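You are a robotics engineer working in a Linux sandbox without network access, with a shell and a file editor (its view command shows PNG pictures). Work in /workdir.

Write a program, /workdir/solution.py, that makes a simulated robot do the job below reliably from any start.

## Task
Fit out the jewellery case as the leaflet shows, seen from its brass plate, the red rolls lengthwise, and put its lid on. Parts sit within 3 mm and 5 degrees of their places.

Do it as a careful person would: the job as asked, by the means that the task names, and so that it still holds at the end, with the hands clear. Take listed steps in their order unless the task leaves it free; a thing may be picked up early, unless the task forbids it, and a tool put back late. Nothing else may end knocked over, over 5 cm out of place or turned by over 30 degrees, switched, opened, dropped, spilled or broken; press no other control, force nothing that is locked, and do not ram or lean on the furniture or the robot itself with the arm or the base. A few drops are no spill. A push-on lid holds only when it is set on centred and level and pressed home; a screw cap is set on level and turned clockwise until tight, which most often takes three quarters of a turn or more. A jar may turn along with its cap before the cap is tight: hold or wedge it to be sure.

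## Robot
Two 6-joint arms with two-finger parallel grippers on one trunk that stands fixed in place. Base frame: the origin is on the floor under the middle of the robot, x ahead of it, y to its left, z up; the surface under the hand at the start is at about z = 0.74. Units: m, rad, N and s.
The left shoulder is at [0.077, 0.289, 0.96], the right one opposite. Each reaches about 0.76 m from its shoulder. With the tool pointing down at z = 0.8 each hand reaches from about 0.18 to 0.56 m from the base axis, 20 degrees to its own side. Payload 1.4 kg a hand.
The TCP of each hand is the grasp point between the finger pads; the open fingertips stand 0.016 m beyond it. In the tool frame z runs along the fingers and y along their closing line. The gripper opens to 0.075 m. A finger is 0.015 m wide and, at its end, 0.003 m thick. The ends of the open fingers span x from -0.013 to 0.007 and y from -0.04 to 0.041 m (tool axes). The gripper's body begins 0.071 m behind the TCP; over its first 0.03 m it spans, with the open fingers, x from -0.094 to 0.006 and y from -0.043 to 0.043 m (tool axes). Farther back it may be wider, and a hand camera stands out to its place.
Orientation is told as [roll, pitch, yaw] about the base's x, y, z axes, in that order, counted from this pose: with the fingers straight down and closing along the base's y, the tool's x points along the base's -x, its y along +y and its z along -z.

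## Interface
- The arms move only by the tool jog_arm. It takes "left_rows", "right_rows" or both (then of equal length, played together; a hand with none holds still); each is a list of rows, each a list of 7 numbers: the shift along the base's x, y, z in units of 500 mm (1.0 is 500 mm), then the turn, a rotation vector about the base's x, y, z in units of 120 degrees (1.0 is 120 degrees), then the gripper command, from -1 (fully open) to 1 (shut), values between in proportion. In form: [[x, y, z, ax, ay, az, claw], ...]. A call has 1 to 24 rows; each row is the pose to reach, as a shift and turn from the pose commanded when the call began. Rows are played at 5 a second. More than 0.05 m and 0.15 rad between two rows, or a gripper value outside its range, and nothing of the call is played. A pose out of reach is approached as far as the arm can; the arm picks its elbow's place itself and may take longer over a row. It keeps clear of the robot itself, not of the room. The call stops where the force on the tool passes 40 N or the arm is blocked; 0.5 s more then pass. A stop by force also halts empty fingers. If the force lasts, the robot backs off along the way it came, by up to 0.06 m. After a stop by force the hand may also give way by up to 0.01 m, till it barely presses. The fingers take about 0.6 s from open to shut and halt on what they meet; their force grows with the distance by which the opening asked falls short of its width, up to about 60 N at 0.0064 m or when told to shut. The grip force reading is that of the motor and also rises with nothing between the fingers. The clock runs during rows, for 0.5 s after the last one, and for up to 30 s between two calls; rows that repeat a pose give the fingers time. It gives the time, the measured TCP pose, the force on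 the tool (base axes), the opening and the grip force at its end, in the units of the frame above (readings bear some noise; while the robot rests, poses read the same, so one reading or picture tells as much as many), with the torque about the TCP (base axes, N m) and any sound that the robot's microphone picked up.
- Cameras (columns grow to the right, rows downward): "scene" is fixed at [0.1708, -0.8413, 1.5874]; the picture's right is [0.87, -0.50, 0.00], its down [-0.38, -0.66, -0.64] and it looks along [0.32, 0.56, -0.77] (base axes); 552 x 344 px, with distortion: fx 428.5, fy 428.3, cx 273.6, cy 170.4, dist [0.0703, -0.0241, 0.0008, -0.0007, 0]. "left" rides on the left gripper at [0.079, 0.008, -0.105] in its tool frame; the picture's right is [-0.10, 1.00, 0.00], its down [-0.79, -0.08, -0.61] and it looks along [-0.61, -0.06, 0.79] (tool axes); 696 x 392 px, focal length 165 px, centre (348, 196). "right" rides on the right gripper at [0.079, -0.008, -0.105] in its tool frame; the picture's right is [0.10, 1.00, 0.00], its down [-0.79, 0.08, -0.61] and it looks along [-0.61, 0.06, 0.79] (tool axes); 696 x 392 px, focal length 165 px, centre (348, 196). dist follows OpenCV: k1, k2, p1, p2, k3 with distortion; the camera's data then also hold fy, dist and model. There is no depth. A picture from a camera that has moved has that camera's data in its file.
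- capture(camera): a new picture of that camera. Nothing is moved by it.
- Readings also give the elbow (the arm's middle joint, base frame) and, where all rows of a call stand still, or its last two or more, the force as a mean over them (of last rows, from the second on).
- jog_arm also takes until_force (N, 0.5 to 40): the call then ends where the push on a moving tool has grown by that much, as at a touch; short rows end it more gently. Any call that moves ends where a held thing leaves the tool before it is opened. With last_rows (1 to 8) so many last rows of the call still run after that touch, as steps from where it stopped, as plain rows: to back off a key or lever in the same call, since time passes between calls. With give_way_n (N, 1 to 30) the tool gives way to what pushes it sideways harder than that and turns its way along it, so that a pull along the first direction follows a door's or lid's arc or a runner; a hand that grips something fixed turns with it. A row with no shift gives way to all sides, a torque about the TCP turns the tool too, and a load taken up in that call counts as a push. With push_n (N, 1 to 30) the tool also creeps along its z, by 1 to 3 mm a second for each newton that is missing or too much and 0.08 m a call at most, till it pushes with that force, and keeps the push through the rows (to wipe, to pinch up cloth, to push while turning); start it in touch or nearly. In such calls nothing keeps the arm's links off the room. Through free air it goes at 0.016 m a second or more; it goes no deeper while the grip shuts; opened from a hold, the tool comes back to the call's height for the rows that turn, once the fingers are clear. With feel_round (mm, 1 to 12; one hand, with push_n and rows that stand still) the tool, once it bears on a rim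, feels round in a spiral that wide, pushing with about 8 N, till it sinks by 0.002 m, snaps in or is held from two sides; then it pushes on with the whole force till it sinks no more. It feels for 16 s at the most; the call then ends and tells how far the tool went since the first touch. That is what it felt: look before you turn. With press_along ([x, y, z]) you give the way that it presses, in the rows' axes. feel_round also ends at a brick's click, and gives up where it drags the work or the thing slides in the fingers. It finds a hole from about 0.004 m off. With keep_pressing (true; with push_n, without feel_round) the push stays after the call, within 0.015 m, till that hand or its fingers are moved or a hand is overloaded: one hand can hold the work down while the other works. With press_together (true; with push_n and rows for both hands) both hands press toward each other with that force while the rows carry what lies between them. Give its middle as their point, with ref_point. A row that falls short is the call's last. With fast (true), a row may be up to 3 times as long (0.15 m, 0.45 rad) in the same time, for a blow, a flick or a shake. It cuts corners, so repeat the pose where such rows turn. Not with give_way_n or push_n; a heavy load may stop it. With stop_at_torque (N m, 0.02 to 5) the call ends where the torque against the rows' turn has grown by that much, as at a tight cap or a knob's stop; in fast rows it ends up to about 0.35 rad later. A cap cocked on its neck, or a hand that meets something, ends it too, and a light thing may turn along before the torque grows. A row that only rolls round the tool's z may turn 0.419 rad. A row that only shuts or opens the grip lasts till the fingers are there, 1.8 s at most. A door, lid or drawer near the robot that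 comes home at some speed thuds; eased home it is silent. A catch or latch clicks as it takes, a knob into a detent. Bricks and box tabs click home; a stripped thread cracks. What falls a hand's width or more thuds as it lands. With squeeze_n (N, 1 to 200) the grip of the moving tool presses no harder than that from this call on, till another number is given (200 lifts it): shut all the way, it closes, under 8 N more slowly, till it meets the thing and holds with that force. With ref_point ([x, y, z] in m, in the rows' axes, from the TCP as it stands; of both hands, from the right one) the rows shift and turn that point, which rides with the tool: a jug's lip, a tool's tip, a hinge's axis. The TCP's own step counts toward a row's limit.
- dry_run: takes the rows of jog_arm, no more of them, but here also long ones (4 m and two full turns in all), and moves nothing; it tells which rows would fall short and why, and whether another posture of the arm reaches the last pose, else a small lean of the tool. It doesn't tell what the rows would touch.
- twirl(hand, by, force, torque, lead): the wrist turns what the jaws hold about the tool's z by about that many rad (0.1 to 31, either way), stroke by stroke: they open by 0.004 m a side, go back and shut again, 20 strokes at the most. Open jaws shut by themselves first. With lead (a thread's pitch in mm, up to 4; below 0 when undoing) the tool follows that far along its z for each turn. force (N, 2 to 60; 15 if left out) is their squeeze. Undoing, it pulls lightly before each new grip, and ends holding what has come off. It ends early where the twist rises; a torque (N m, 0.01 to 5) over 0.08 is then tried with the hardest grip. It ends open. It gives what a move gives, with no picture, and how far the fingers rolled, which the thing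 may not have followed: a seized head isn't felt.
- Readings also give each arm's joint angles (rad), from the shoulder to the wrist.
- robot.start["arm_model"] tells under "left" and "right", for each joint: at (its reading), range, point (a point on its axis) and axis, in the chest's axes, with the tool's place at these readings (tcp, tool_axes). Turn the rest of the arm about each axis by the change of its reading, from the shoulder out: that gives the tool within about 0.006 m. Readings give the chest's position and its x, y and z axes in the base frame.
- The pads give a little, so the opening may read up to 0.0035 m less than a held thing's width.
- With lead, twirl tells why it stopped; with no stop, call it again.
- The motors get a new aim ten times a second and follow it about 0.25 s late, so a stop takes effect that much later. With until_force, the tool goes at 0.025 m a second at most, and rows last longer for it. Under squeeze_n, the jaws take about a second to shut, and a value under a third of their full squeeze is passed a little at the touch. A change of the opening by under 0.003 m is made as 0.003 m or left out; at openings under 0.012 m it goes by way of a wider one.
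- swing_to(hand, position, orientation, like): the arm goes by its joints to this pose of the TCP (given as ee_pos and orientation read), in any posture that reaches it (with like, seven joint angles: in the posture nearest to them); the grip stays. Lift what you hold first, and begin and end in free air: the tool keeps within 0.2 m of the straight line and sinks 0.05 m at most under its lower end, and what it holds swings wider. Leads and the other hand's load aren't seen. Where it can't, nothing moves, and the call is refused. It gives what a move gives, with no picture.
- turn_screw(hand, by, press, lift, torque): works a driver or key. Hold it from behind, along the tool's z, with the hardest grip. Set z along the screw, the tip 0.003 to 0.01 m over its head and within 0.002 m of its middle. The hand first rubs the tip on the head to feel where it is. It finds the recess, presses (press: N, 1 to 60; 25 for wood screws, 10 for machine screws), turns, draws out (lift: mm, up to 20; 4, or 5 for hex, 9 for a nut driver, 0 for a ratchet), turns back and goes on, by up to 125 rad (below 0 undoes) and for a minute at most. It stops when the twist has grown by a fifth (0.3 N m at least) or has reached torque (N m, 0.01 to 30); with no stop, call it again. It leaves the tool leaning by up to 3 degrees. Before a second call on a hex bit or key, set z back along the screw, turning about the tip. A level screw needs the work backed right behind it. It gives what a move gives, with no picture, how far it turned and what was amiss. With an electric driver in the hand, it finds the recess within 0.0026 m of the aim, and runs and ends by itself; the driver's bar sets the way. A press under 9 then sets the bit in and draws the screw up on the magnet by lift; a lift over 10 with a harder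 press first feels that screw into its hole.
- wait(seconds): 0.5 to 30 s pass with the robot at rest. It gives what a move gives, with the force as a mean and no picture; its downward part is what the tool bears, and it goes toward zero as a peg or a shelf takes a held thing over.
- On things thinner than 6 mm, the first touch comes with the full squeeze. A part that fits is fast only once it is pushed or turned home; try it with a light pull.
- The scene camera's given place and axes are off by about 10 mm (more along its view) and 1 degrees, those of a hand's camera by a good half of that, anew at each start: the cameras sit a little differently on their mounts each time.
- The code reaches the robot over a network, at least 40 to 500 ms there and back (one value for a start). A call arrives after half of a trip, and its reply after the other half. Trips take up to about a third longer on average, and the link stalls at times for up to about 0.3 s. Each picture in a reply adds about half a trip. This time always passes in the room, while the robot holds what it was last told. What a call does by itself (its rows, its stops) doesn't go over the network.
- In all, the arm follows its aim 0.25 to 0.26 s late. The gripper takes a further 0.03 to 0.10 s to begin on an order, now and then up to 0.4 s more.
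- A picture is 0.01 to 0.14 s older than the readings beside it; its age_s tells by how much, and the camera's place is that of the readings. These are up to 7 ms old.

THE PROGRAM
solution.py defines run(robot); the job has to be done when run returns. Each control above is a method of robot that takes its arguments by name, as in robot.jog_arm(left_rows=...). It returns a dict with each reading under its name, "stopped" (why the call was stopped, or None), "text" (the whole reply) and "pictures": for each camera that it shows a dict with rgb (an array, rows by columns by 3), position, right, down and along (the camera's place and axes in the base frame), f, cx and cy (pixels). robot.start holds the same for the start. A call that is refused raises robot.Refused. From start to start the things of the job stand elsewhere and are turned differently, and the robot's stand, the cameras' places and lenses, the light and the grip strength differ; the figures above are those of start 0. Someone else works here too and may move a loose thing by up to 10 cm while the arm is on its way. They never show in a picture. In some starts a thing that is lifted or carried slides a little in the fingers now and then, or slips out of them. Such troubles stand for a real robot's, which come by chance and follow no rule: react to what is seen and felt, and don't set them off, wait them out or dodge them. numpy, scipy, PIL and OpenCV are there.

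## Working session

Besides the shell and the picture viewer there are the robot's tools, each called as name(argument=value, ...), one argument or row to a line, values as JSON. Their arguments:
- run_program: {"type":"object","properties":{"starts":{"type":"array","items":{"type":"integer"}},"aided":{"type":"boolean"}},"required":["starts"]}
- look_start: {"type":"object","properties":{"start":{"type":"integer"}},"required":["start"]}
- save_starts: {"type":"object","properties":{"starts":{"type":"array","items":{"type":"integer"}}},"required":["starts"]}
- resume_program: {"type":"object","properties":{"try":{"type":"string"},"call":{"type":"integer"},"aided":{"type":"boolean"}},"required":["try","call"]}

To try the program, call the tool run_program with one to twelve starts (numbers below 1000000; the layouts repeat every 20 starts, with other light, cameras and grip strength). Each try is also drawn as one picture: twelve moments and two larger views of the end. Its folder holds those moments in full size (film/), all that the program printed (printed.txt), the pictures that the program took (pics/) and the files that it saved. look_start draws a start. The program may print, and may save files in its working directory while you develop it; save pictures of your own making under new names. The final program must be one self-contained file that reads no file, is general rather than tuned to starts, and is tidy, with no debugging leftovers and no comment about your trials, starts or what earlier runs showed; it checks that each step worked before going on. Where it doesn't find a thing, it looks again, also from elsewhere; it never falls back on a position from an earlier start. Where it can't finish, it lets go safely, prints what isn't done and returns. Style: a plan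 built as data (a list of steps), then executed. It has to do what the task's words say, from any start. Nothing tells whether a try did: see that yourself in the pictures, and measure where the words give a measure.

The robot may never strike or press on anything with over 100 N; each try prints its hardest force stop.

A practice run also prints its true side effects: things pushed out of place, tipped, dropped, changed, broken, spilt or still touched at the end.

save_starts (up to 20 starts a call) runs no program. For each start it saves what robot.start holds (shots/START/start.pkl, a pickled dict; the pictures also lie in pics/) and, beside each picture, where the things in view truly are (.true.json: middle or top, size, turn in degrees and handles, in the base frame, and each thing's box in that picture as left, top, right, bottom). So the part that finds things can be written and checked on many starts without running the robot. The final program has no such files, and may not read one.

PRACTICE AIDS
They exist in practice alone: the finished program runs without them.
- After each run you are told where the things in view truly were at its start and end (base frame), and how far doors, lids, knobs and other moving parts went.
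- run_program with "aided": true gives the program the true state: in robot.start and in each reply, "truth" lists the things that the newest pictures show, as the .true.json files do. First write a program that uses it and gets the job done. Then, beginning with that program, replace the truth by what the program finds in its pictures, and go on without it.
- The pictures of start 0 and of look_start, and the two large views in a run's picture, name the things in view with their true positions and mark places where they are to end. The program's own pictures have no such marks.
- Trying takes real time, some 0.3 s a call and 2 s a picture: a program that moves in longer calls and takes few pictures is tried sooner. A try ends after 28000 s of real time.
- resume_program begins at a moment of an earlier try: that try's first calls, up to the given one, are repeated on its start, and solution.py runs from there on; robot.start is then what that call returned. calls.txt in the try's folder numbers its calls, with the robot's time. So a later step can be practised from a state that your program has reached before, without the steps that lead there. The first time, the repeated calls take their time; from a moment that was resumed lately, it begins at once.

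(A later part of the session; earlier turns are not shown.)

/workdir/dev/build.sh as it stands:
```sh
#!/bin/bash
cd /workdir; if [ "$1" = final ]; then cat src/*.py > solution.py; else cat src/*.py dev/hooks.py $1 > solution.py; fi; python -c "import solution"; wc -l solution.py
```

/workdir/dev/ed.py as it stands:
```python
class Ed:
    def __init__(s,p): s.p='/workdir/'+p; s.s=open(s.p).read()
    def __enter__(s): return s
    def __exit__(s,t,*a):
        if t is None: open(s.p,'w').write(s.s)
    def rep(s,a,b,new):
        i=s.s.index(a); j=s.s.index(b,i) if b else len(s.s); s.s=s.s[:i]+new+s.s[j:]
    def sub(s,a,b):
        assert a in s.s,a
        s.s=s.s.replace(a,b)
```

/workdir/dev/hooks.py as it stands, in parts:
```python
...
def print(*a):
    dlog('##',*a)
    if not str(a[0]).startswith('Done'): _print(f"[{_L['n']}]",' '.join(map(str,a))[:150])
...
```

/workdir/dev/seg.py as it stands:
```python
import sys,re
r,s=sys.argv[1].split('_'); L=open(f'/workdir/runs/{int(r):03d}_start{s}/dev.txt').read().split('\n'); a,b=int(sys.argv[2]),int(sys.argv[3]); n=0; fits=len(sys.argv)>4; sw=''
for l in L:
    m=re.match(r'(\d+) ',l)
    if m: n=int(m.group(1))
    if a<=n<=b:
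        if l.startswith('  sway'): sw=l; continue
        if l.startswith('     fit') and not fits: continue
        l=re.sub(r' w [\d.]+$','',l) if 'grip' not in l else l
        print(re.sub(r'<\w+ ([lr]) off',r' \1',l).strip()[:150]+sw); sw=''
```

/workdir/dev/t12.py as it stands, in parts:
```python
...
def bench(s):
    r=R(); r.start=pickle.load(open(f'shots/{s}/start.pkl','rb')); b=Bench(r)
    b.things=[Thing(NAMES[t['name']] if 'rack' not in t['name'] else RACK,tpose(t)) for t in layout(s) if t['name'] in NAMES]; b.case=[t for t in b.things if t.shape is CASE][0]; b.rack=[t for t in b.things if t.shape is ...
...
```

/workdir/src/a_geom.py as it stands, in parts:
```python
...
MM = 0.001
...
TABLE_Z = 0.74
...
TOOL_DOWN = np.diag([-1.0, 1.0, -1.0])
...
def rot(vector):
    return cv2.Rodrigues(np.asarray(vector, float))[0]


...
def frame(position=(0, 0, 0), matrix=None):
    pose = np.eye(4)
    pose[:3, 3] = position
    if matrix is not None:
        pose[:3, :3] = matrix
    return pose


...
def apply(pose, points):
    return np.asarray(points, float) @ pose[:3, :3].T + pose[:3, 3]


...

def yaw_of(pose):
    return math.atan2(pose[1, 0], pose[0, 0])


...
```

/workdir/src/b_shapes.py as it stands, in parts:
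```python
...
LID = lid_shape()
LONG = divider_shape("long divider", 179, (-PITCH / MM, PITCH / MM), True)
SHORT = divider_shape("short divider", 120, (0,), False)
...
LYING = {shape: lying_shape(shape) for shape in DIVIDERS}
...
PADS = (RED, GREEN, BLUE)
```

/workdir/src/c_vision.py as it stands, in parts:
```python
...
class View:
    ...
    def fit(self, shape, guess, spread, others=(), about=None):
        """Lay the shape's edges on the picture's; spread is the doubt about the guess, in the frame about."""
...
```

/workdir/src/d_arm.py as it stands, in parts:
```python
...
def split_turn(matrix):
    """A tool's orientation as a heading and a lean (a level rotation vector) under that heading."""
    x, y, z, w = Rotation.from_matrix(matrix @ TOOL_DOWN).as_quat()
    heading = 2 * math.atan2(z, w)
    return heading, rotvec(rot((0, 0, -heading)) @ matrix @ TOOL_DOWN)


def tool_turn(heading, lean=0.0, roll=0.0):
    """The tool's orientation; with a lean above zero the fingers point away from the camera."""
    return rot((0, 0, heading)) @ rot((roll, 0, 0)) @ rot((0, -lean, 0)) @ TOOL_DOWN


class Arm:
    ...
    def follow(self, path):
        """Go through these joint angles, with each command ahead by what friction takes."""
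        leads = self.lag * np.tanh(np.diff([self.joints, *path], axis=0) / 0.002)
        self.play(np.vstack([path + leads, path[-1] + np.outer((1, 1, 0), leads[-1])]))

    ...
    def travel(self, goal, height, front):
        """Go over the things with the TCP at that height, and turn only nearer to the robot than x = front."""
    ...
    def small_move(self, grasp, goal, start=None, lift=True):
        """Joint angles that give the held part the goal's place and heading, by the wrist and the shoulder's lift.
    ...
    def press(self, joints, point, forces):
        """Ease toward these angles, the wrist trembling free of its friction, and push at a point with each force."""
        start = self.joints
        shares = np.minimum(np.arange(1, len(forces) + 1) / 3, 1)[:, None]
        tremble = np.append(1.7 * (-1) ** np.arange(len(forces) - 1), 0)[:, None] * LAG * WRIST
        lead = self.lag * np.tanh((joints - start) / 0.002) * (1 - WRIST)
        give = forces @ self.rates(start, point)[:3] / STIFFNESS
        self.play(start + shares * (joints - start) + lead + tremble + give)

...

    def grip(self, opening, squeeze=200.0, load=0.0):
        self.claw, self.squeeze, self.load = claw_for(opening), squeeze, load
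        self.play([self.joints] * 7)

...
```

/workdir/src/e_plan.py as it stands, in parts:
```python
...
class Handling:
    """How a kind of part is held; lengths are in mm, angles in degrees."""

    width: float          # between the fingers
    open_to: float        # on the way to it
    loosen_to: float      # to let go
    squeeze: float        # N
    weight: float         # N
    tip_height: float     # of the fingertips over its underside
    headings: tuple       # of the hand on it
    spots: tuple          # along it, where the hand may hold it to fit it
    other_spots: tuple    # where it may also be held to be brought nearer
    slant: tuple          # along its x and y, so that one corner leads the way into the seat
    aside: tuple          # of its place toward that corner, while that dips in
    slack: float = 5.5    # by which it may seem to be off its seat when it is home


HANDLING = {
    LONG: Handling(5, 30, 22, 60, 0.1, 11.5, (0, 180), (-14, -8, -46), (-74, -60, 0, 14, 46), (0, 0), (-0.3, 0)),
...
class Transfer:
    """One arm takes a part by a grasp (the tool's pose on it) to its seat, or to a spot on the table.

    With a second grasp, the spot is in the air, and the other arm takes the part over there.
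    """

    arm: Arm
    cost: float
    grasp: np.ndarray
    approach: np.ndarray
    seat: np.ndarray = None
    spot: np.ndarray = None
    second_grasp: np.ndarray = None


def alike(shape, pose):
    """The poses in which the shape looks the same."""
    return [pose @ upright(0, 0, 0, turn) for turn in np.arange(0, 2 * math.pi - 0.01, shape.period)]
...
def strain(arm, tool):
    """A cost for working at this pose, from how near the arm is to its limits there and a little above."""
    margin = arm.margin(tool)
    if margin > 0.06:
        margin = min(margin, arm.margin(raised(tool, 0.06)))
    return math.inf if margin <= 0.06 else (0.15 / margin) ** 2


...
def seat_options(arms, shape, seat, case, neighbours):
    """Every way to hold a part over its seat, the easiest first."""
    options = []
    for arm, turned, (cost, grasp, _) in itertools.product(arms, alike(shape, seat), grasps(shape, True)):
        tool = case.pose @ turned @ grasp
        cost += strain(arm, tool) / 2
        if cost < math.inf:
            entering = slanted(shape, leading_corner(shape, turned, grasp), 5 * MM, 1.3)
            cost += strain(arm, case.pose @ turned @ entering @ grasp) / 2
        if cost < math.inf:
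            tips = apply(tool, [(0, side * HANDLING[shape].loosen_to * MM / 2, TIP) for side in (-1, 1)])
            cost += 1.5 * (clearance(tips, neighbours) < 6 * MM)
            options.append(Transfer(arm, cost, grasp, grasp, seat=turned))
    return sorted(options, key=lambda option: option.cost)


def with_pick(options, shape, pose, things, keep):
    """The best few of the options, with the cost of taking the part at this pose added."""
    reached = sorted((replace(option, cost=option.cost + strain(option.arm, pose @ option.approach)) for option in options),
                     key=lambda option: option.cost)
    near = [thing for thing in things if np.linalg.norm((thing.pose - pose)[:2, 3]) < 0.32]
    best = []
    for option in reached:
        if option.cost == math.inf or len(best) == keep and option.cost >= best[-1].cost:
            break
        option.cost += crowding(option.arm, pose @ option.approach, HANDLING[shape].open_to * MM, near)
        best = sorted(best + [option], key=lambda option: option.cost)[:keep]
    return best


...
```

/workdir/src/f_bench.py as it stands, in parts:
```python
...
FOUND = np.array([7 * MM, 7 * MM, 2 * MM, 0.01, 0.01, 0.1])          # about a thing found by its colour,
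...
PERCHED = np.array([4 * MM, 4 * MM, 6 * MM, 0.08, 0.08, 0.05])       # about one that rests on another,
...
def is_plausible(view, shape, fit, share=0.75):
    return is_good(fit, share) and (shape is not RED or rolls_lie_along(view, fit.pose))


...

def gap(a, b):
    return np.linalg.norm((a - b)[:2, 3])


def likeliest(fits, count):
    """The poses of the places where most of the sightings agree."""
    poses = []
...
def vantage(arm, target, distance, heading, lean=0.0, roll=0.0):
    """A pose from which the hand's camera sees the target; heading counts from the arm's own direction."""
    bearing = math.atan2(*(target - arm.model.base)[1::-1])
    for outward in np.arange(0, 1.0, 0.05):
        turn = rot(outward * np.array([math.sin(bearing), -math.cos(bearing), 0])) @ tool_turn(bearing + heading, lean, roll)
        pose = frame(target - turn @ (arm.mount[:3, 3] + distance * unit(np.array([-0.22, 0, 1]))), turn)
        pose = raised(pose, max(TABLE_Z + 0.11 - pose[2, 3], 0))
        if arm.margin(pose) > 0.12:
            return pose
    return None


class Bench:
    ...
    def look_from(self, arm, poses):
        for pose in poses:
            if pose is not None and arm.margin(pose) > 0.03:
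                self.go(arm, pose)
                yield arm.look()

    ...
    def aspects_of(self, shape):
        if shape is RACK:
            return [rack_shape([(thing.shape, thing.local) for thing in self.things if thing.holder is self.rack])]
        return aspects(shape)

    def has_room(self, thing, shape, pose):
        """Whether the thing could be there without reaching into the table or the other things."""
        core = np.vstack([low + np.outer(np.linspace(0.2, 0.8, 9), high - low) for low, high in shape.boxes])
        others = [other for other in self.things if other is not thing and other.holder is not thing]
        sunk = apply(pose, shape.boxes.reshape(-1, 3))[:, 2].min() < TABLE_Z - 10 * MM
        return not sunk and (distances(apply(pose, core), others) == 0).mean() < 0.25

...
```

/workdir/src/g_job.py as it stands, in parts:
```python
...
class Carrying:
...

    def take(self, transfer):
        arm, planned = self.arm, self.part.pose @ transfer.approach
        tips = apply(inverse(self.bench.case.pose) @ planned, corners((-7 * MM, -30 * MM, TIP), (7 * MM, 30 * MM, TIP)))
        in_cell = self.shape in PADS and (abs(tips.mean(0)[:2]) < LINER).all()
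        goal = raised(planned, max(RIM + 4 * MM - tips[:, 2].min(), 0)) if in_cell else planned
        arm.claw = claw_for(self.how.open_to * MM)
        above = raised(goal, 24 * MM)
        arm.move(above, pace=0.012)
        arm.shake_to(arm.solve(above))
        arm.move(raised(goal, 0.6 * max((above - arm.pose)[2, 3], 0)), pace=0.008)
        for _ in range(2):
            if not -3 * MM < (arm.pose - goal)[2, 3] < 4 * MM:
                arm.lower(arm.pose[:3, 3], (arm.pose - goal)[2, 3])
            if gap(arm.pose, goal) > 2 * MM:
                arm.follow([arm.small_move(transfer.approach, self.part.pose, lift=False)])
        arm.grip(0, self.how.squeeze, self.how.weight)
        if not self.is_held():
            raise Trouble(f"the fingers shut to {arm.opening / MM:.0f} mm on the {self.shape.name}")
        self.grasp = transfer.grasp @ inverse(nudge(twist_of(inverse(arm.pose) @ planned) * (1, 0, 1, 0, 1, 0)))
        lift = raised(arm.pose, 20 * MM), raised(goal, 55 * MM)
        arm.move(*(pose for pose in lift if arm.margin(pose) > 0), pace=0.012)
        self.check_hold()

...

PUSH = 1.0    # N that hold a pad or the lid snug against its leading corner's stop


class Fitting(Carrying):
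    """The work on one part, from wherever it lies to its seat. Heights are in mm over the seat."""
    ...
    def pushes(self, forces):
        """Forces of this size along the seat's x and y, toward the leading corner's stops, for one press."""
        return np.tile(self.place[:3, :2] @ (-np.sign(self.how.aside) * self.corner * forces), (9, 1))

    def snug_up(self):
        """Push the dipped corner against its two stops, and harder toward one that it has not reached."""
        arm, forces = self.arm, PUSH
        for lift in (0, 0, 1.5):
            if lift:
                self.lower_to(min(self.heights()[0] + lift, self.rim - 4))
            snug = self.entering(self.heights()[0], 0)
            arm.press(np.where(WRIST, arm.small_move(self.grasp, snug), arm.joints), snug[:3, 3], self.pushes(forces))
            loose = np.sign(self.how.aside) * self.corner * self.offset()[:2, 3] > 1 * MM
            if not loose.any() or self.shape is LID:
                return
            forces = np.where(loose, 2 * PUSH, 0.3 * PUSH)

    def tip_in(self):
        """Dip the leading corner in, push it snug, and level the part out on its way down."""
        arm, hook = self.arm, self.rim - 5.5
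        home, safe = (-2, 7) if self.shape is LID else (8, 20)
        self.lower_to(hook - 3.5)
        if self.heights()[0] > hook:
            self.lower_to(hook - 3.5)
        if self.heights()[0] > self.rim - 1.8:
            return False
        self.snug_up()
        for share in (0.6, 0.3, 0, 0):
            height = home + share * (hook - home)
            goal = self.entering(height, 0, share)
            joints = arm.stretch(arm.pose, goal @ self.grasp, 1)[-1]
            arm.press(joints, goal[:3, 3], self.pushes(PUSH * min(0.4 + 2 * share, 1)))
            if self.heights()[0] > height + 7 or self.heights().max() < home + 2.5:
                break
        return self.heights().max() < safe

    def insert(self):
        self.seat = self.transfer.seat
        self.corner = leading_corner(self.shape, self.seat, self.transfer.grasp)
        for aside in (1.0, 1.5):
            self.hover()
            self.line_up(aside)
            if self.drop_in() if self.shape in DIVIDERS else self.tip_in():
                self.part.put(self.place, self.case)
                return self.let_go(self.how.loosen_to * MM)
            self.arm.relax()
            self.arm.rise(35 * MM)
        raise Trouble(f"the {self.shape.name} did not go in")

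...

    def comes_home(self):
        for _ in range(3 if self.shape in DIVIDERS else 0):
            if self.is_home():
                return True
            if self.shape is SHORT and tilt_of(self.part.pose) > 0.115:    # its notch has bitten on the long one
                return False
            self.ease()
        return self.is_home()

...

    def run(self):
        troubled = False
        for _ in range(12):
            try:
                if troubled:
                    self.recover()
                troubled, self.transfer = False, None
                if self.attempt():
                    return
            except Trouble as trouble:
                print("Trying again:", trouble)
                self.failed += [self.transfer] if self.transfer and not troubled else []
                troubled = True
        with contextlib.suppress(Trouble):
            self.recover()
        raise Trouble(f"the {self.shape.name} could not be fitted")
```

run_program(
  starts=[57,58,67,41,50],
  aided=true,
)

```text
start 57: the program ran to its end; ended at 1106 s after 506 calls; force stops 0; side effects: none; picture: runs/021_start57/film.png
truly, at the start (base frame, m): walnut jewellery case middle [0.522, -0.141, 0.755], turned -36.0 degrees; long divider middle [0.54, 0.124, 0.757], turned -72.0 degrees; short divider middle [0.464, 0.1, 0.757], turned -72.0 degrees; short divider middle [0.502, 0.112, 0.757], turned -72.0 degrees; red ring pad middle [0.325, 0.088, 0.757], turned -14.0 degrees; red ring pad middle [0.481, -0.374, 0.757], turned 114.0 degrees; green brooch cushion middle [0.674, 0.171, 0.757], turned 148.0 degrees; blue stud pad middle [0.345, -0.371, 0.757], turned -72.0 degrees; blue stud pad middle [0.317, -0.086, 0.757],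 turned -153.0 degrees; glazed case lid middle [0.679, -0.467, 0.764], turned -6.0 degrees; green reel middle [0.37, 0.7, 0.75], turned -80.0 degrees; yellow carton middle [0.48, 0.68, 0.751], turned -95.0 degrees; divider rack middle [0.502, 0.112, 0.746], turned -72.0 degrees; pink postal box right front ear middle [0.303, 0.832, 0.741], turned to -0.0 degrees (shut 90.0, open 0.0)
truly, at the end (base frame, m): walnut jewellery case middle [0.546, -0.131, 0.755], turned -37.0 degrees; long divider middle [0.547, -0.131, 0.759], turned -37.0 degrees; short divider middle [0.523, -0.113, 0.759], turned -127.0 degrees; short divider middle [0.57, -0.149, 0.759], turned -128.0 degrees; red ring pad middle [0.612, -0.143, 0.764], turned -37.0 degrees; red ring pad middle [0.518, -0.072, 0.764], turned 143.0 degrees; green brooch cushion middle [0.565, -0.107, 0.764], turned 53.0 degrees; blue stud pad middle [0.482, -0.119, 0.764], turned -37.0 degrees; blue stud pad middle [0.575, -0.19, 0.764], turned 142.0 degrees; glazed case lid middle [0.547, -0.131, 0.787], turned -37.0 degrees; yellow carton middle [0.48, 0.68, 0.751], turned -95.0 degrees; pink postal box right back ear middle [0.481, 0.832, 0.741], turned to 0.0 degrees (shut 90.0, open 0.0)
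truly, parts that move: pink postal box right front ear turns from 90 (shut) to 0 (open) degrees: -0 at the start, -0 to -0 on the way, -0 at the end; pink postal box right side turns from 90 (shut) to 0 (open) degrees: 0 at the start, 0 to 0 on the way, 0 at the end; pink postal box right back ear turns from 90 (shut) to 0 (open) degrees: 0 at the start, 0 to 0 on the way, 0 at the end
[58] Not yet home: the long divider is 18 mm off its seat
[69] Trying again: the long divider is not seen at its place
[164] Not yet home: the short divider is 17 mm off its seat
[457] Trying again: the lid did not go in

start 58: the program ran to its end; ended at 953 s after 364 calls; force stops 0; side effects: none; picture: runs/021_start58/film.png
truly, at the start (base frame, m): walnut jewellery case middle [0.546, -0.268, 0.755], turned 173.0 degrees; long divider middle [0.603, 0.035, 0.757], turned -101.0 degrees; short divider middle [0.524, 0.051, 0.757], turned -101.0 degrees; short divider middle [0.563, 0.043, 0.757], turned -101.0 degrees; red ring pad middle [0.404, 0.056, 0.757], turned -95.0 degrees; red ring pad middle [0.387, -0.359, 0.757], turned -66.0 degrees; green brooch cushion middle [0.498, -0.127, 0.757], turned 106.0 degrees; blue stud pad middle [0.468, -0.421, 0.757], turned 97.0 degrees; blue stud pad middle [0.637, -0.129, 0.757], turned -42.0 degrees; glazed case lid middle [0.608, -0.639, 0.764], turned 128.0 degrees; green reel middle [0.47, 0.6, 0.75], turned -80.0 degrees; yellow carton middle [0.58, 0.58, 0.751], turned -95.0 degrees; pink postal box right front ear middle [0.403, 0.732, 0.741], turned to -0.0 degrees (shut 90.0, open 0.0); pink postal box right side middle [0.493, 0.732, 0.741], turned to 0.0 degrees (shut 90.0, open 0.0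)
truly, at the end (base frame, m): walnut jewellery case middle [0.551, -0.266, 0.755], turned 172.0 degrees; long divider middle [0.55, -0.267, 0.759], turned 172.0 degrees; short divider middle [0.58, -0.271, 0.759], turned -98.0 degrees; short divider middle [0.522, -0.263, 0.759], turned -98.0 degrees; red ring pad middle [0.489, -0.288, 0.764], turned 172.0 degrees; red ring pad middle [0.604, -0.305, 0.764], turned -8.0 degrees; green brooch cushion middle [0.547, -0.296, 0.764], turned 82.0 degrees; blue stud pad middle [0.612, -0.245, 0.764], turned 82.0 degrees; blue stud pad middle [0.496, -0.23, 0.764], turned -8.0 degrees; glazed case lid middle [0.551, -0.266, 0.787], turned 172.0 degrees; green reel middle [0.47, 0.6, 0.75], turned -80.0 degrees; pink postal box right front ear middle [0.403, 0.732, 0.741], turned to -0.0 degrees (shut 90.0, open 0.0); pink postal box right side middle [0.493, 0.732, 0.741], turned to 0.0 degrees (shut 90.0, open 0.0); yellow carton middle [0.58, 0.58, 0.751], turned -95.0 degrees; pink postal box front wall middle [0.405, 0.85, 0.741], turned to -0.0 degrees (shut 90.0, open 0.0)
truly, parts that move: pink postal box right front ear turns from 90 (shut) to 0 (open) degrees: -0 at the start, -0 to -0 on the way, -0 at the end; pink postal box right side turns from 90 (shut) to 0 (open) degrees: 0 at the start, 0 to 0 on the way, 0 at the end; pink postal box front wall turns from 90 (shut) to 0 (open) degrees: -0 at the start, -0 to -0 on the way, -0 at the end; pink postal box right back ear turns from 90 (shut) to 0 (open) degrees: 0 at the start, 0 to 0 on the way, 0 at the end; pink postal box inner wall turns from 90 (shut) to 0 (open) degrees: 0 at the start, 0 to 0 on the way, 0 at the end
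[72] Not yet home: the long divider is 17 mm off its seat

start 67: the program ran to its end; ended at 970 s after 421 calls; force stops 0; side effects: none; picture: runs/021_start67/film.png
truly, at the start (base frame, m): walnut jewellery case middle [0.515, -0.164, 0.755], turned -14.0 degrees; long divider middle [0.564, 0.104, 0.757], turned -72.0 degrees; short divider middle [0.488, 0.079, 0.757], turned -72.0 degrees; short divider middle [0.526, 0.092, 0.757], turned -72.0 degrees; red ring pad middle [0.68, 0.111, 0.757], turned 113.0 degrees; red ring pad middle [0.395, -0.431, 0.757], turned 63.0 degrees; green brooch cushion middle [0.397, 0.047, 0.757], turned 122.0 degrees; blue stud pad middle [0.342, -0.225, 0.757], turned 141.0 degrees; blue stud pad middle [0.315, 0.133, 0.757], turned 159.0 degrees; glazed case lid middle [0.632, -0.572, 0.764], turned 74.0 degrees; divider rack middle [0.526, 0.092, 0.746], turned -72.0 degrees
truly, at the end (base frame, m): walnut jewellery case middle [0.522, -0.161, 0.755], turned -14.0 degrees; long divider middle [0.522, -0.16, 0.759], turned -14.0 degrees; short divider middle [0.493, -0.153, 0.759], turned -104.0 degrees; short divider middle [0.551, -0.168, 0.759], turned -104.0 degrees; red ring pad middle [0.587, -0.146, 0.764], turned -14.0 degrees; red ring pad middle [0.472, -0.118, 0.764], turned -14.0 degrees; green brooch cushion middle [0.529, -0.133, 0.764], turned 76.0 degrees; blue stud pad middle [0.458, -0.174, 0.764], turned 166.0 degrees; blue stud pad middle [0.572, -0.203, 0.764], turned 166.0 degrees; glazed case lid middle [0.522, -0.16, 0.787], turned 166.0 degrees; green reel middle [0.37, 0.65, 0.75], turned -80.0 degrees; yellow carton middle [0.48, 0.63, 0.751], turned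 -95.0 degrees; pink postal box right front ear middle [0.303, 0.782, 0.741], turned to -0.0 degrees (shut 90.0, open 0.0); pink postal box right side middle [0.393, 0.782, 0.741], turned to 0.0 degrees (shut 90.0, open 0.0); pink postal box right back ear middle [0.481, 0.782, 0.741], turned to 0.0 degrees (shut 90.0, open 0.0); pink postal box front wall middle [0.305, 0.9, 0.741], turned to -0.0 degrees (shut 90.0, open 0.0)
truly, parts that move: pink postal box right side turns from 90 (shut) to 0 (open) degrees: 0 at the start, 0 to 0 on the way, 0 at the end; pink postal box right back ear turns from 90 (shut) to 0 (open) degrees: 0 at the start, 0 to 0 on the way, 0 at the end; pink postal box right front ear turns from 90 (shut) to 0 (open) degrees: -0 at the start, -0 to -0 on the way, -0 at the end; pink postal box front wall turns from 90 (shut) to 0 (open) degrees: -0 at the start, -0 to -0 on the way, -0 at the end; pink postal box inner wall turns from 90 (shut) to 0 (open) degrees: 0 at the start, 0 to 0 on the way, 0 at the end
[84] Not yet home: the long divider is 16 mm off its seat
[257] Trying again: no hand can bring the red pad to its place

start 41: the program ran to its end; ended at 822 s after 378 calls; force stops 0; side effects: none; picture: runs/021_start41/film.png
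truly, at the start (base frame, m): walnut jewellery case middle [0.509, -0.125, 0.755], turned 106.0 degrees; long divider middle [0.579, 0.097, 0.757], turned -99.0 degrees; short divider middle [0.5, 0.109, 0.757], turned -99.0 degrees; short divider middle [0.539, 0.103, 0.757], turned -99.0 degrees; red ring pad middle [0.347, 0.03, 0.757], turned -27.0 degrees; red ring pad middle [0.317, -0.378, 0.757], turned 60.0 degrees; green brooch cushion middle [0.328, -0.062, 0.757], turned -150.0 degrees; blue stud pad middle [0.371, -0.493, 0.757], turned 69.0 degrees; blue stud pad middle [0.374, -0.281, 0.757], turned -180.0 degrees; glazed case lid middle [0.537, -0.415, 0.764], turned -80.0 degrees; green reel middle [0.37, 0.7, 0.75], turned -80.0 degrees; yellow carton middle [0.48, 0.68, 0.751], turned -95.0 degrees; divider rack middle [0.539, 0.103, 0.746], turned -99.0 degrees
truly, at the end (base frame, m): walnut jewellery case middle [0.51, -0.127, 0.755], turned 106.0 degrees; long divider middle [0.51, -0.127, 0.759], turned 106.0 degrees; short divider middle [0.517, -0.155, 0.759], turned -164.0 degrees; short divider middle [0.501, -0.099, 0.759], turned -164.0 degrees; red ring pad middle [0.465, -0.079, 0.764], turned -74.0 degrees; red ring pad middle [0.497, -0.192, 0.764], turned 106.0 degrees; green brooch cushion middle [0.481, -0.135, 0.764], turned -164.0 degrees; blue stud pad middle [0.523, -0.063, 0.764], turned 106.0 degrees; blue stud pad middle [0.555, -0.176, 0.764], turned -164.0 degrees; glazed case lid middle [0.51, -0.128, 0.787], turned -74.0 degrees; green reel middle [0.37, 0.7, 0.75], turned -80.0 degrees; yellow carton middle [0.48, 0.68, 0.751], turned -95.0 degrees; pink postal box right side middle [0.393, 0.832, 0.741],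 turned to 0.0 degrees (shut 90.0, open 0.0); pink postal box right back ear middle [0.481, 0.832, 0.741], turned to 0.0 degrees (shut 90.0, open 0.0)
truly, parts that move: pink postal box right side turns from 90 (shut) to 0 (open) degrees: 0 at the start, 0 to 0 on the way, 0 at the end; pink postal box right back ear turns from 90 (shut) to 0 (open) degrees: 0 at the start, 0 to 0 on the way, 0 at the end; pink postal box right front ear turns from 90 (shut) to 0 (open) degrees: -0 at the start, -0 to -0 on the way, -0 at the end
[98] Not yet home: the short divider is 17 mm off its seat
[136] Not yet home: the short divider is 23 mm off its seat

start 50: the program ran to its end; ended at 805 s after 344 calls; force stops 0; side effects: none; picture: runs/021_start50/film.png
truly, at the start (base frame, m): walnut jewellery case middle [0.509, -0.303, 0.755], turned -98.0 degrees; long divider middle [0.587, 0.018, 0.757], turned -93.0 degrees; short divider middle [0.507, 0.022, 0.757], turned -93.0 degrees; short divider middle [0.547, 0.02, 0.757], turned -93.0 degrees; red ring pad middle [0.55, -0.133, 0.757], turned 171.0 degrees; red ring pad middle [0.36, -0.135, 0.757], turned -163.0 degrees; green brooch cushion middle [0.309, -0.017, 0.757], turned 101.0 degrees; blue stud pad middle [0.359, -0.34, 0.757], turned 5.0 degrees; blue stud pad middle [0.383, -0.477, 0.757], turned -123.0 degrees; glazed case lid middle [0.532, -0.656, 0.764], turned -90.0 degrees; green reel middle [0.37, 0.6, 0.75], turned -80.0 degrees; yellow carton middle [0.48, 0.58, 0.751], turned -95.0 degrees; pink postal box right front ear middle [0.303, 0.732, 0.741], turned to -0.0 degrees (shut 90.0, open 0.0); pink postal box right side middle [0.393, 0.732, 0.741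], turned to 0.0 degrees (shut 90.0, open 0.0)
truly, at the end (base frame, m): walnut jewellery case middle [0.512, -0.302, 0.755], turned -98.0 degrees; long divider middle [0.513, -0.302, 0.759], turned -98.0 degrees; short divider middle [0.516, -0.273, 0.759], turned 172.0 degrees; short divider middle [0.509, -0.331, 0.759], turned 172.0 degrees; red ring pad middle [0.534, -0.364, 0.764], turned 82.0 degrees; red ring pad middle [0.55, -0.249, 0.764], turned -98.0 degrees; green brooch cushion middle [0.542, -0.306, 0.764], turned 82.0 degrees; blue stud pad middle [0.491, -0.241, 0.764], turned -8.0 degrees; blue stud pad middle [0.475, -0.356, 0.764], turned -99.0 degrees; glazed case lid middle [0.513, -0.303, 0.787], turned -98.0 degrees
truly, parts that move: pink postal box right front ear turns from 90 (shut) to 0 (open) degrees: -0 at the start, -0 to -0 on the way, -0 at the end; pink postal box right side turns from 90 (shut) to 0 (open) degrees: 0 at the start, 0 to 0 on the way, 0 at the end; pink postal box right back ear turns from 90 (shut) to 0 (open) degrees: 0 at the start, 0 to 0 on the way, 0 at the end; pink postal box right lid wing turns from 90 (shut) to 0 (open) degrees: 0 at the start, 0 to 0 on the way, 0 at the end
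[95] Not yet home: the short divider is 17 mm off its seat
```

```bash
cd /workdir; python dev/seg.py 21_67 252 280 | grep -v 'fit' | cut -c1-170; echo; python dev/seg.py 21_57 425 506 | grep -E 'lower|press|RESULT|settle|plan|look<line|##' | cut -c1-150
```

```text
252 rise<let_go r tip [ 3.7 -0.1 87.3] F [-2 -1  0]
253 look is_home<comes_home TRUE centre [ 0.4 -0.   0.7] yaw 0 tilt 0
settle case [512.7 -162.6 740.4 | 0.1 -0.1 -14.9] None
RESULT out True [-0.0 0.0 0.0 | 0.0 0.0 0.0]
===== red pad cpu 38
plan left cost 7.3 lean [ -0. -44.] head 258 part [678.6 111.8 739.1 | 0.0 0.2 112.5] spot [364.5 5.8 740.0 | 0.0 0.0 112.5]
254 park<approach r [239.9 -519.6 957.7 | -0.1 0.0 -34.7] F [-1  1 -1]
256 approach<attempt l tip [ 1.  13.5 77.9] F [-3  2  1]
257 look approach<attempt TRUE centre [ 93.  273.2  -6.3] yaw -62 tilt 0
settle red pad [739.6 93.9 739.2 | 0.4 -0.5 104.6] None
## Trying again: no hand can bring the red pad to its place
258 relax<let_go l tip [32.6 67.5 76.9] F [ 5 -2  0]
259 grip<let_go l tip [33.3 67.1 76.8] F [ 6 -2  0] w 75.1
260 rise<let_go l tip [ 31.8  64.7 140.4] F [-2  0 -1]
262 look_from<find_again l tip [ 36.8  63.5 123.1] F [-6  2  0]
263 look look_from<find_again TRUE centre [ 93.  273.2  -6.3] yaw -62 tilt 0
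265 look_from<find_again l tip [ 30.3  62.5 112.8] F [-2  1 -1]
266 look look_from<find_again TRUE centre [ 93.  273.2  -6.3] yaw -62 tilt 0
268 look_from<find_again l tip [ 31.1  62.9 122.3] F [-2  1  0]
269 look look_from<find_again TRUE centre [ 93.  273.2  -6.3] yaw -62 tilt 0
settle red pad [738.1 94.3 739.5 | 0.5 -2.0 104.3] None
plan left cost 29.9 lean [-17.2 -50.7] head -83 part [738.1 94.3 739.5 | 0.5 -2.0 104.3] spot [364.5 5.8 740.0 | 0.0 0.0 112.5]
271 approach<attempt l tip [ 1.2  6.7 76.5] F [-3  2 -2]
272 look approach<attempt TRUE centre [ 93.  273.2  -6.3] yaw -62 tilt 0
settle red pad [736.9 95.3 741.3 | 0.1 -0.3 104.1] None
273 take<attempt l tip [-0.6 11.1 47. ] F [-1 -1  0]
274 shake_to<take l tip [-4.9  6.7 56.1] F [ 0 -1  1]
275 take<attempt l tip [-2.2 10.5 24.4] F [-7  2  1]
276 grip<take l tip [-2.6 10.  25.9] F [-1  1  0] w 55.9
277 take l [94.8 269.5 45.9 | -15.5 9.2 118.1] h 39.1 52.8 F [2 0 0]
278 look check_hold<take TRUE centre [ 93.5 271.3  44.7] yaw -60 tilt 0
learnt l [-1.7 -0.4 -7.   0.5  1.7  0.8] [ 6.1 29.4 12. ]
279 carry l [-249.6 93.9 28.0 | 1.3 0.9 127.0] h 28.8 27.2 F [ 0  1 -1]
280 look check_hold<set_down TRUE centre [-250.6  101.    27.7] yaw -52 tilt 16

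settle case [525.6 -139.7 740.8 | 0.5 0.8 -37.4] None
settle case [526.5 -137.0 740.9 | 0.4 0.4 -37.0] None
447 look look<line_up TRUE centre [ 3.2 -2.6 23.6] yaw 0 tilt 7
449 lower r [3.6 3.2 9.5 | -5.0 2.2 0.3] h -0.4 19.4 F [-2  0  0]
451 press r [0.1 0.5 11.3 | -5.4 3.1 0.2] h -0.6 23.3 F [-3 -2 -2]
452 press r [-7.3 -9.8 7.1 | -3.3 2.3 0.1] h -0.9 15.0 F [-8 -4 -2]
453 press r [-7.2 -10.2 4.7 | -2.6 1.9 0.1] h -1.9 11.3 F [-3 -2  0]
454 press r [-6.9 -8.4 1.6 | -1.5 1.1 -0.0] h -2.1 5.2 F [2 1 0]
455 press r [-6.8 -9.4 3.2 | -2.1 1.8 0.1] h -2.4 8.7 F [ 6  1 -2]
RESULT lid False  h -2.4 8.7
## Trying again: the lid did not go in
462 lower r [-64.5 212.2 -20.7 | -0.0 1.1 14.5] h -22.4 -18.9 F [-3 -1  1]
plan right cost 0.6 lean [  0. -17.] head 255 part [450.0 -345.2 740.0 | 0.0 0.0 157.4] spot False
settle lid [449.5 -347.4 741.1 | 0.2 -0.1 157.1] None
settle case [537.6 -135.1 741.8 | -0.1 0.1 -38.1] None
settle case [538.5 -134.7 741.3 | 0.4 0.5 -37.9] None
489 look look<line_up TRUE centre [ 1.2 -1.6 26.6] yaw 0 tilt 5
493 lower r [2.2 1.9 9.8 | -2.9 2.3 -0.0] h 2.3 17.3 F [-2  0 -1]
495 lower r [2.7 3.7 7.3 | -2.7 2.1 -0.1] h 0.5 14.1 F [-2 -1 -1]
497 press r [-1.2 0.2 8.9 | -3.4 2.9 -0.1] h -0.2 18.0 F [-2  0 -1]
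498 press r [-3.7 -2.4 4.3 | -1.8 1.7 -0.1] h -0.8 9.5 F [0 0 0]
499 press r [-3.3 -2.4 2.0 | -1.0 1.1 -0.1] h -1.1 5.1 F [-9 -2 -2]
500 press r [-2.1 -2.5 1.6 | -0.1 0.4 0.0] h 0.7 2.5 F [ 0 -1  1]
501 press r [-3.4 -1.6 1.1 | -0.5 0.6 -0.1] h -0.5 2.7 F [7 3 0]
RESULT lid True  h -0.5 2.7
RESULT out True [0.0 0.0 0.0 | -0.0 0.0 0.0]
## Done: fit the lid
## Done: take the hands clear
```

```bash
cd /workdir/dev; python - <<'E'
from ed import Ed
with Ed('src/g_job.py') as e:
    e.sub('''        home, safe = (-2, 7) if self.shape is LID else (8, 20)
''','''        home, safe, forces = (-2, 7, (0.3, 0.8, 0.4, 0.4)) if self.shape is LID else (8, 20, (1.5, 1.0, 0.4, 0.4))
''')
    e.sub('        for share in (0.6, 0.3, 0, 0):\n','        for share, force in zip((0.6, 0.3, 0, 0), forces):\n')
    e.sub('self.pushes(PUSH * min(0.4 + 2 * share, 1)))','self.pushes(force))')
    e.sub('''PUSH = 1.0    # N that hold a pad or the lid snug against its leading corner's stop


''','')
    e.sub('arm, forces = self.arm, PUSH','arm, forces = self.arm, 1.0')
    e.sub('np.where(loose, 2 * PUSH, 0.3 * PUSH)','np.where(loose, 2.0, 0.3)')
    e.sub("Forces of this size along","Forces of so many N along")
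with Ed('src/d_arm.py') as e:
    e.sub('np.arange(1, len(forces) + 1) / 3, 1)','np.arange(1, len(forces) + 1) / 5, 1)')
E
cd ..; cat dev/moved.py | head -30; python - <<'E'
import glob,re,numpy as np
n=0
for d in sorted(glob.glob('runs/0[12][0-9]_start*')):
    try: L=open(d+'/dev.txt').read().split('\n')
    except: continue
    n+=1; p=None
    for l in L:
        m=re.match(r'plan .* part \[(\S+) (\S+) .*\| \S+ \S+ (\S+)\] spot',l)
        if m: p=np.array(m.groups(),float); continue
        m=re.match(r'\s+settle (?!case|rack)(.*) \[(\S+) (\S+) .*\| \S+ \S+ (\S+)\]',l)
        if m and p is not None:
            q=np.array(m.groups()[1:],float)
            if np.hypot(*(q-p)[:2])>28: print(d[5:],m.group(1),p[:2].round(),(q-p).round(),round(np.hypot(*(q-p)[:2])))
            p=None
        if 'take' in l: p=None
print(n)
E
```

```text
from show import *
import re,json
for run in sorted(glob.glob('runs/0[01]*')):
    run=run[5:]
    if not os.path.exists(f'runs/{run}/dev.pkl') or int(run[:3])<8: continue
    try: D=rundata(run)
    except Exception: continue
    if 'views' not in D or not isinstance(D['views'],dict): continue
    last={}; out=[]; lastn={}
    for n in sorted(D['views']):
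        T=D['views'][n].get('truth') or []
        for nm in {t['name'] for t in T if 'centre' in t}:
            cs=[np.array(t['centre']) for t in T if t['name']==nm and 'centre' in t]
            if nm in last and len(cs)==len(last[nm]):
                for c in cs:
                    d=min(last[nm],key=lambda p:np.linalg.norm(p-c))
                    if .025<np.linalg.norm(d-c)<.12 and abs(d[2]-c[2])<.001 and c[2]<.766 and not('divider' in nm and 'rack' not in nm) and (len(cs)==2 or 'pad' not in nm): out.append('%s@%d-%d %.0f'%(nm.split()[0],lastn[nm],n,np.linalg.norm(d-c)*1e3))
            if len(cs)>=len(last.get(nm,[])): last[nm]=cs; lastn[nm]=n
    if out: print(run,out)
g=[]
for s in range(20):
    T=json.load(open(glob.glob(f'shots/{s}/pics/*scene*.true.json')[0])); T=T if isinstance(T,list) else T['things']
    c=[t for t in T if 'walnut' in t['name']][0]; l=[t for t in T if t['name']=='leaflet'][0]
    P=apply(inverse(upright(*l['centre'][:2],0,l['yaw']*DEG))@upright(*c['centre'][:2],0,c['yaw']*DEG),corners((-.099,-.07,0),(.099,.07,0)))
    g.append(round((abs(P[:,1]).min()-l['size'][1]/2)*1e3))
print(g)
015_start1 blue pad [ 370. -292.] [ 46. -50.   0.] 68
015_start14 red pad [ 254. -180.] [ 15. -94.  -7.] 95
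016_start2 short divider [482.  59.] [-54.   9. -32.] 55
018_start23 green cushion [ 400. -149.] [ 7. 58. -0.] 58
018_start28 red pad [411. 226.] [23. 78. -1.] 81
018_start32 blue pad [ 322. -437.] [-40. -71.   2.] 82
018_start33 blue pad [400. 129.] [-12. -61.  -8.] 62
018_start37 green cushion [390. -15.] [33. 68.  4.] 76
019_start20 red pad [336.  66.] [-31.  62.  -2.] 69
019_start36 red pad [ 283. -365.] [-12.  91.   2.] 92
020_start24 red pad [299. -85.] [63. -7. -1.] 63
020_start24 red pad [362. -92.] [32. -5. -1.] 33
020_start47 red pad [678. 111.] [91. 44. -1.] 101
021_start67 red pad [679. 112.] [ 61. -18.  -8.] 64
82
```

```bash
cd /workdir; bash dev/build.sh final; awk 'length>120 {print FILENAME":"FNR": "$0}' src/*.py; python - <<'E'
import ast,re
s=open('solution.py').read(); t=ast.parse(s)
names=set()
for n in ast.walk(t):
    if isinstance(n,(ast.FunctionDef,ast.ClassDef)): names.add(n.name)
    if isinstance(n,ast.Name) and isinstance(n.ctx,ast.Store): names.add(n.id)
    if isinstance(n,ast.Attribute) and isinstance(n.ctx,ast.Store): names.add(n.attr)
print([n for n in names if len(re.findall(r'\b'+n+r'\b',s))<2])
for f in ast.walk(t):
    if isinstance(f,ast.FunctionDef):
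        st={n.id for n in ast.walk(f) if isinstance(n,ast.Name) and isinstance(n.ctx,ast.Store)}|{a.arg for a in f.args.args}
        ld={n.id for n in ast.walk(f) if isinstance(n,ast.Name) and isinstance(n.ctx,ast.Load)}
        if st-ld-{'_','self'}: print(f.name,st-ld-{'_','self'})
E
```

```text
1780 solution.py
src/d_arm.py:279:         doubt = np.linalg.inv(fit.certainty + np.eye(6)) + least * (np.linalg.norm((view.camera - fit.pose)[:3, 3]) / 0.22) ** 2
src/e_plan.py:27:     **dict.fromkeys(PADS, Handling(53, 75, 66, 25, 0.2, 17.5, (0, 90, 180, 270), (0,), (-16,), (7, 7), (-3.5, -3.5), 9)),
src/e_plan.py:160:     reached = sorted((replace(option, cost=option.cost + strain(option.arm, pose @ option.approach)) for option in options),
src/f_bench.py:20:     pixels = view.pixels(apply(pose, np.stack([*np.meshgrid(ticks, ticks, indexing="ij"), np.full((18, 18), 32 * MM)], -1)))
src/f_bench.py:72:     grid = np.stack(np.meshgrid(np.linspace(-45, 45, 31), [side * 70.0], np.linspace(6, 16, 5), indexing="ij"), -1)[:, 0] * MM
src/f_bench.py:86:         turn = rot(outward * np.array([math.sin(bearing), -math.cos(bearing), 0])) @ tool_turn(bearing + heading, lean, roll)
src/f_bench.py:108:             arm.travel(frame((0.24, outward * 0.52, TABLE_Z + 0.22), tool_turn(outward * 0.6)), TABLE_Z + 0.16, self.front)
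src/f_bench.py:127:         return self.look_from(arm, [frame((0.37 + abs(shift), y + shift, TABLE_Z + 0.23), tool_turn(0, 0.15)) for y in spots])
src/f_bench.py:241:             fits = [view.fit(aspect, pose, spread, others) for poses, spread in ((level, FOUND), (tilted, 1.5 * PERCHED))
src/f_bench.py:243:             fits = [fit for fit in fits if is_plausible(view, shape, fit, 0.6) and self.has_room(thing, shape, fit.pose)]
src/g_job.py:143:             self.transfer = plan_transfer(bench.arms, self.part, self.seat, self.case, bench.things, bench.area, self.failed)
src/g_job.py:241:         self.arm.follow([self.arm.small_move(self.grasp, self.place @ frame(shift * MM), lift=False) for shift in shifts])
[]
split_turn {'y', 'x'}
```

```bash
cd /workdir/dev; python - <<'E'
from ed import Ed
with Ed('src/a_geom.py') as e:
    e.s='''"""Fit out the jewellery case as its leaflet shows, and put its lid on.

The hands' cameras find the things by their colours and edges, and show what the arms' readings miss. Each part is
then taken, brought over its seat and eased in, and a look tells whether it is home before the next one follows.
"""

'''+e.s
    e.sub('    x, y, z, w = Rotation.from_matrix(matrix @ TOOL_DOWN).as_quat()\n    heading = 2 * math.atan2(z, w)\n',
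          '    heading = 2 * math.atan2(*Rotation.from_matrix(matrix @ TOOL_DOWN).as_quat()[2:])\n')
    e.sub('''def yaw_of(pose):''','''def gap(a, b):
    """The level distance between two poses."""
    return np.linalg.norm((a - b)[:2, 3])


def yaw_of(pose):''')
with Ed('src/d_arm.py') as e:
    e.sub('''        doubt = np.linalg.inv(fit.certainty + np.eye(6)) + least * (np.linalg.norm((view.camera - fit.pose)[:3, 3]) / 0.22) ** 2
''','''        distance = np.linalg.norm((view.camera - fit.pose)[:3, 3])
        doubt = np.linalg.inv(fit.certainty + np.eye(6)) + least * (distance / 0.22) ** 2
''')
    e.sub('''    def grip(self, opening, squeeze=200.0, load=0.0):
''','''    def grip(self, opening, squeeze=200.0, load=0.0):
        """Move the fingers, with at most that squeeze; the load is the weight that the arm bears from now on."""
''')
with Ed('src/e_plan.py') as e:
    e.rep('HANDLING = {','TRUNK_X','''DIVIDER_HANDLING = Handling(width=5, open_to=30, loosen_to=22, squeeze=60, weight=0.1, tip_height=11.5, aside=(-0.3, 0))
PAD_HANDLING = Handling(width=53, open_to=75, loosen_to=66, squeeze=25, weight=0.2, tip_height=17.5,
                        headings=(0, 90, 180, 270), other_spots=(-16,), slant=(7, 7), aside=(-3.5, -3.5), slack=9)
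LID_HANDLING = Handling(width=19, open_to=55, loosen_to=45, squeeze=60, weight=2.3, tip_height=30.5,
                        headings=tuple(range(0, 360, 15)), slant=(2, 2.8), aside=(2.2, 2.2))
LYING_HANDLING = Handling(width=24, open_to=46, loosen_to=46, squeeze=40, weight=0.1, tip_height=-1.5,
                          spots=(-20, 20), other_spots=(0,))
HANDLING = {
    LONG: replace(DIVIDER_HANDLING, spots=(-14, -8, -46), other_spots=(-74, -60, 0, 14, 46)),
    SHORT: replace(DIVIDER_HANDLING, spots=(22, -24, -32), other_spots=(-46, 0)),
    LID: LID_HANDLING,
    **dict.fromkeys(PADS, PAD_HANDLING),
    **dict.fromkeys(LYING.values(), LYING_HANDLING),
}
''')
    e.rep('    width: float          # between','\n\nDIVIDER_HANDLING','''    width: float                  # between the fingers
    open_to: float                # on the way to it
    loosen_to: float              # to let go
    squeeze: float                # N
    weight: float                 # N
    tip_height: float             # of the fingertips over its underside
    headings: tuple = (0, 180)    # of the hand on it
    spots: tuple = (0,)           # along it, where the hand may hold it to fit it
    other_spots: tuple = ()       # where it may also be held to be brought nearer
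    slant: tuple = (0, 0)         # along its x and y, so that one corner leads the way into the seat
    aside: tuple = (0, 0)         # of its place toward that corner, while that dips in
    slack: float = 5.5            # by which it may seem to be off its seat when it is home
''')
    e.sub('''    reached = sorted((replace(option, cost=option.cost + strain(option.arm, pose @ option.approach)) for option in options),
                     key=lambda option: option.cost)
''','''    reached = [replace(option, cost=option.cost + strain(option.arm, pose @ option.approach)) for option in options]
''')
    e.sub('    for option in reached:\n','    for option in sorted(reached):\n')
    e.sub('''    second_grasp: np.ndarray = None
''','''    second_grasp: np.ndarray = None

    def __lt__(self, other):
        return self.cost < other.cost
''')
    e.sub(', key=lambda option: option.cost','')
with Ed('src/f_bench.py') as e:
    e.sub('''def gap(a, b):
    return np.linalg.norm((a - b)[:2, 3])


''','')
    e.sub('''    pixels = view.pixels(apply(pose, np.stack([*np.meshgrid(ticks, ticks, indexing="ij"), np.full((18, 18), 32 * MM)], -1)))
''','''    top = np.stack([*np.meshgrid(ticks, ticks, indexing="ij"), np.full((18, 18), 32 * MM)], -1)
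    pixels = view.pixels(apply(pose, top))
''')
    e.sub('''    grid = np.stack(np.meshgrid(np.linspace(-45, 45, 31), [side * 70.0], np.linspace(6, 16, 5), indexing="ij"), -1)[:, 0] * MM
''','''    ticks = np.linspace(-45, 45, 31), [side * 70.0], np.linspace(6, 16, 5)
    grid = np.stack(np.meshgrid(*ticks, indexing="ij"), -1)[:, 0] * MM
''')
    e.sub('''    for outward in np.arange(0, 1.0, 0.05):
        turn = rot(outward * np.array([math.sin(bearing), -math.cos(bearing), 0])) @ tool_turn(bearing + heading, lean, roll)
''','''    across = np.array([math.sin(bearing), -math.cos(bearing), 0])
    for outward in np.arange(0, 1.0, 0.05):
        turn = rot(outward * across) @ tool_turn(bearing + heading, lean, roll)
''')
    e.sub('''            arm.travel(frame((0.24, outward * 0.52, TABLE_Z + 0.22), tool_turn(outward * 0.6)), TABLE_Z + 0.16, self.front)
''','''            aside = frame((0.24, outward * 0.52, TABLE_Z + 0.22), tool_turn(outward * 0.6))
            arm.travel(aside, TABLE_Z + 0.16, self.front)
''')
    e.sub('''        return self.look_from(arm, [frame((0.37 + abs(shift), y + shift, TABLE_Z + 0.23), tool_turn(0, 0.15)) for y in spots])
''','''        poses = [frame((0.37 + abs(shift), y + shift, TABLE_Z + 0.23), tool_turn(0, 0.15)) for y in spots]
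        return self.look_from(arm, poses)
''')
    e.sub('''            fits = [view.fit(aspect, pose, spread, others) for poses, spread in ((level, FOUND), (tilted, 1.5 * PERCHED))
                    for pose in poses for aspect in self.aspects_of(shape)]
            fits = [fit for fit in fits if is_plausible(view, shape, fit, 0.6) and self.has_room(thing, shape, fit.pose)]
''','''            fits = [view.fit(aspect, pose, spread, others) for aspect in self.aspects_of(shape)
                    for poses, spread in ((level, FOUND), (tilted, 1.5 * PERCHED)) for pose in poses]
            fits = [fit for fit in fits if is_plausible(view, shape, fit, 0.6)
                    and self.has_room(thing, shape, fit.pose)]
''')
with Ed('src/g_job.py') as e:
    e.sub('''bench.things, bench.area, self.failed)''','''bench.things, bench.area,
                                          self.failed)''')
    e.sub('''        self.arm.follow([self.arm.small_move(self.grasp, self.place @ frame(shift * MM), lift=False) for shift in shifts])
''','''        poses = [self.place @ frame(shift * MM) for shift in shifts]
        self.arm.follow([self.arm.small_move(self.grasp, pose, lift=False) for pose in poses])
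''')
    e.sub('''    def take(self, transfer):
''','''    def take(self, transfer):
        """Come down on the part, shut the fingers on it and lift it."""
''')
    e.sub('''    def insert(self):
''','''    def insert(self):
        """Bring the held part into its seat and let go; a second go starts farther aside."""
''')
    e.sub('''    def comes_home(self):
''','''    def comes_home(self):
        """Whether the part is home, after up to three nudges if it is a divider."""
''')
    e.sub('''    def run(self):
        troubled''','''    def run(self):
        """Go on till the part is seen to be home, or raise a trouble."""
        troubled''')
    e.sub('''        home, safe, forces = (-2, 7, (0.3, 0.8, 0.4, 0.4)) if self.shape is LID else (8, 20, (1.5, 1.0, 0.4, 0.4))
''','''        home, safe = (-2, 7) if self.shape is LID else (8, 20)    # the height to aim at, and the most to let go at
        forces = (0.3, 0.8, 0.4, 0.4) if self.shape is LID else (1.5, 1.0, 0.4, 0.4)
''')
E
cd ..; awk 'length>120 {print FILENAME":"FNR": "$0}' src/*.py; grep -n -B3 -A3 'fitting a part' src/g_job.py; bash dev/build.sh; python dev/reach.py | sed -n 3,6p
```

```text
src/d_arm.py:279:         doubt = np.linalg.inv(fit.certainty + np.eye(6)) + least * (np.linalg.norm((view.camera - fit.pose)[:3, 3]) / 0.22) ** 2
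src/e_plan.py:27:     **dict.fromkeys(PADS, Handling(53, 75, 66, 25, 0.2, 17.5, (0, 90, 180, 270), (0,), (-16,), (7, 7), (-3.5, -3.5), 9)),
src/e_plan.py:160:     reached = sorted((replace(option, cost=option.cost + strain(option.arm, pose @ option.approach)) for option in options),
src/f_bench.py:20:     pixels = view.pixels(apply(pose, np.stack([*np.meshgrid(ticks, ticks, indexing="ij"), np.full((18, 18), 32 * MM)], -1)))
src/f_bench.py:72:     grid = np.stack(np.meshgrid(np.linspace(-45, 45, 31), [side * 70.0], np.linspace(6, 16, 5), indexing="ij"), -1)[:, 0] * MM
src/f_bench.py:86:         turn = rot(outward * np.array([math.sin(bearing), -math.cos(bearing), 0])) @ tool_turn(bearing + heading, lean, roll)
src/f_bench.py:108:             arm.travel(frame((0.24, outward * 0.52, TABLE_Z + 0.22), tool_turn(outward * 0.6)), TABLE_Z + 0.16, self.front)
src/f_bench.py:127:         return self.look_from(arm, [frame((0.37 + abs(shift), y + shift, TABLE_Z + 0.23), tool_turn(0, 0.15)) for y in spots])
src/f_bench.py:241:             fits = [view.fit(aspect, pose, spread, others) for poses, spread in ((level, FOUND), (tilted, 1.5 * PERCHED))
src/f_bench.py:243:             fits = [fit for fit in fits if is_plausible(view, shape, fit, 0.6) and self.has_room(thing, shape, fit.pose)]
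src/g_job.py:143:             self.transfer = plan_transfer(bench.arms, self.part, self.seat, self.case, bench.things, bench.area, self.failed)
src/g_job.py:241:         self.arm.follow([self.arm.small_move(self.grasp, self.place @ frame(shift * MM), lift=False) for shift in shifts])
125-        giver.move(giver.pose @ back, pace=0.012)
126-
127-
128:# ---------------------------------------------------------------- fitting a part
129-
130-class Fitting(Carrying):
131-    """The work on one part, from wherever it lies to its seat. Heights are in mm over the seat."""
1871 solution.py
blue pad [0.708 0.713 0.708 0.691]
lid [0.691 0.691 0.691 0.691]
long divider [0.768 0.746 0.664 0.582]
short divider [0.741 0.724 0.659 0.582]
Traceback (most recent call last):
  File "<stdin>", line 10, in <module>
  File "/workdir/dev/ed.py", line 9, in sub
    assert a in s.s,a
           ^^^^^^^^
AssertionError:     x, y, z, w = Rotation.from_matrix(matrix @ TOOL_DOWN).as_quat()
    heading = 2 * math.atan2(z, w)
```

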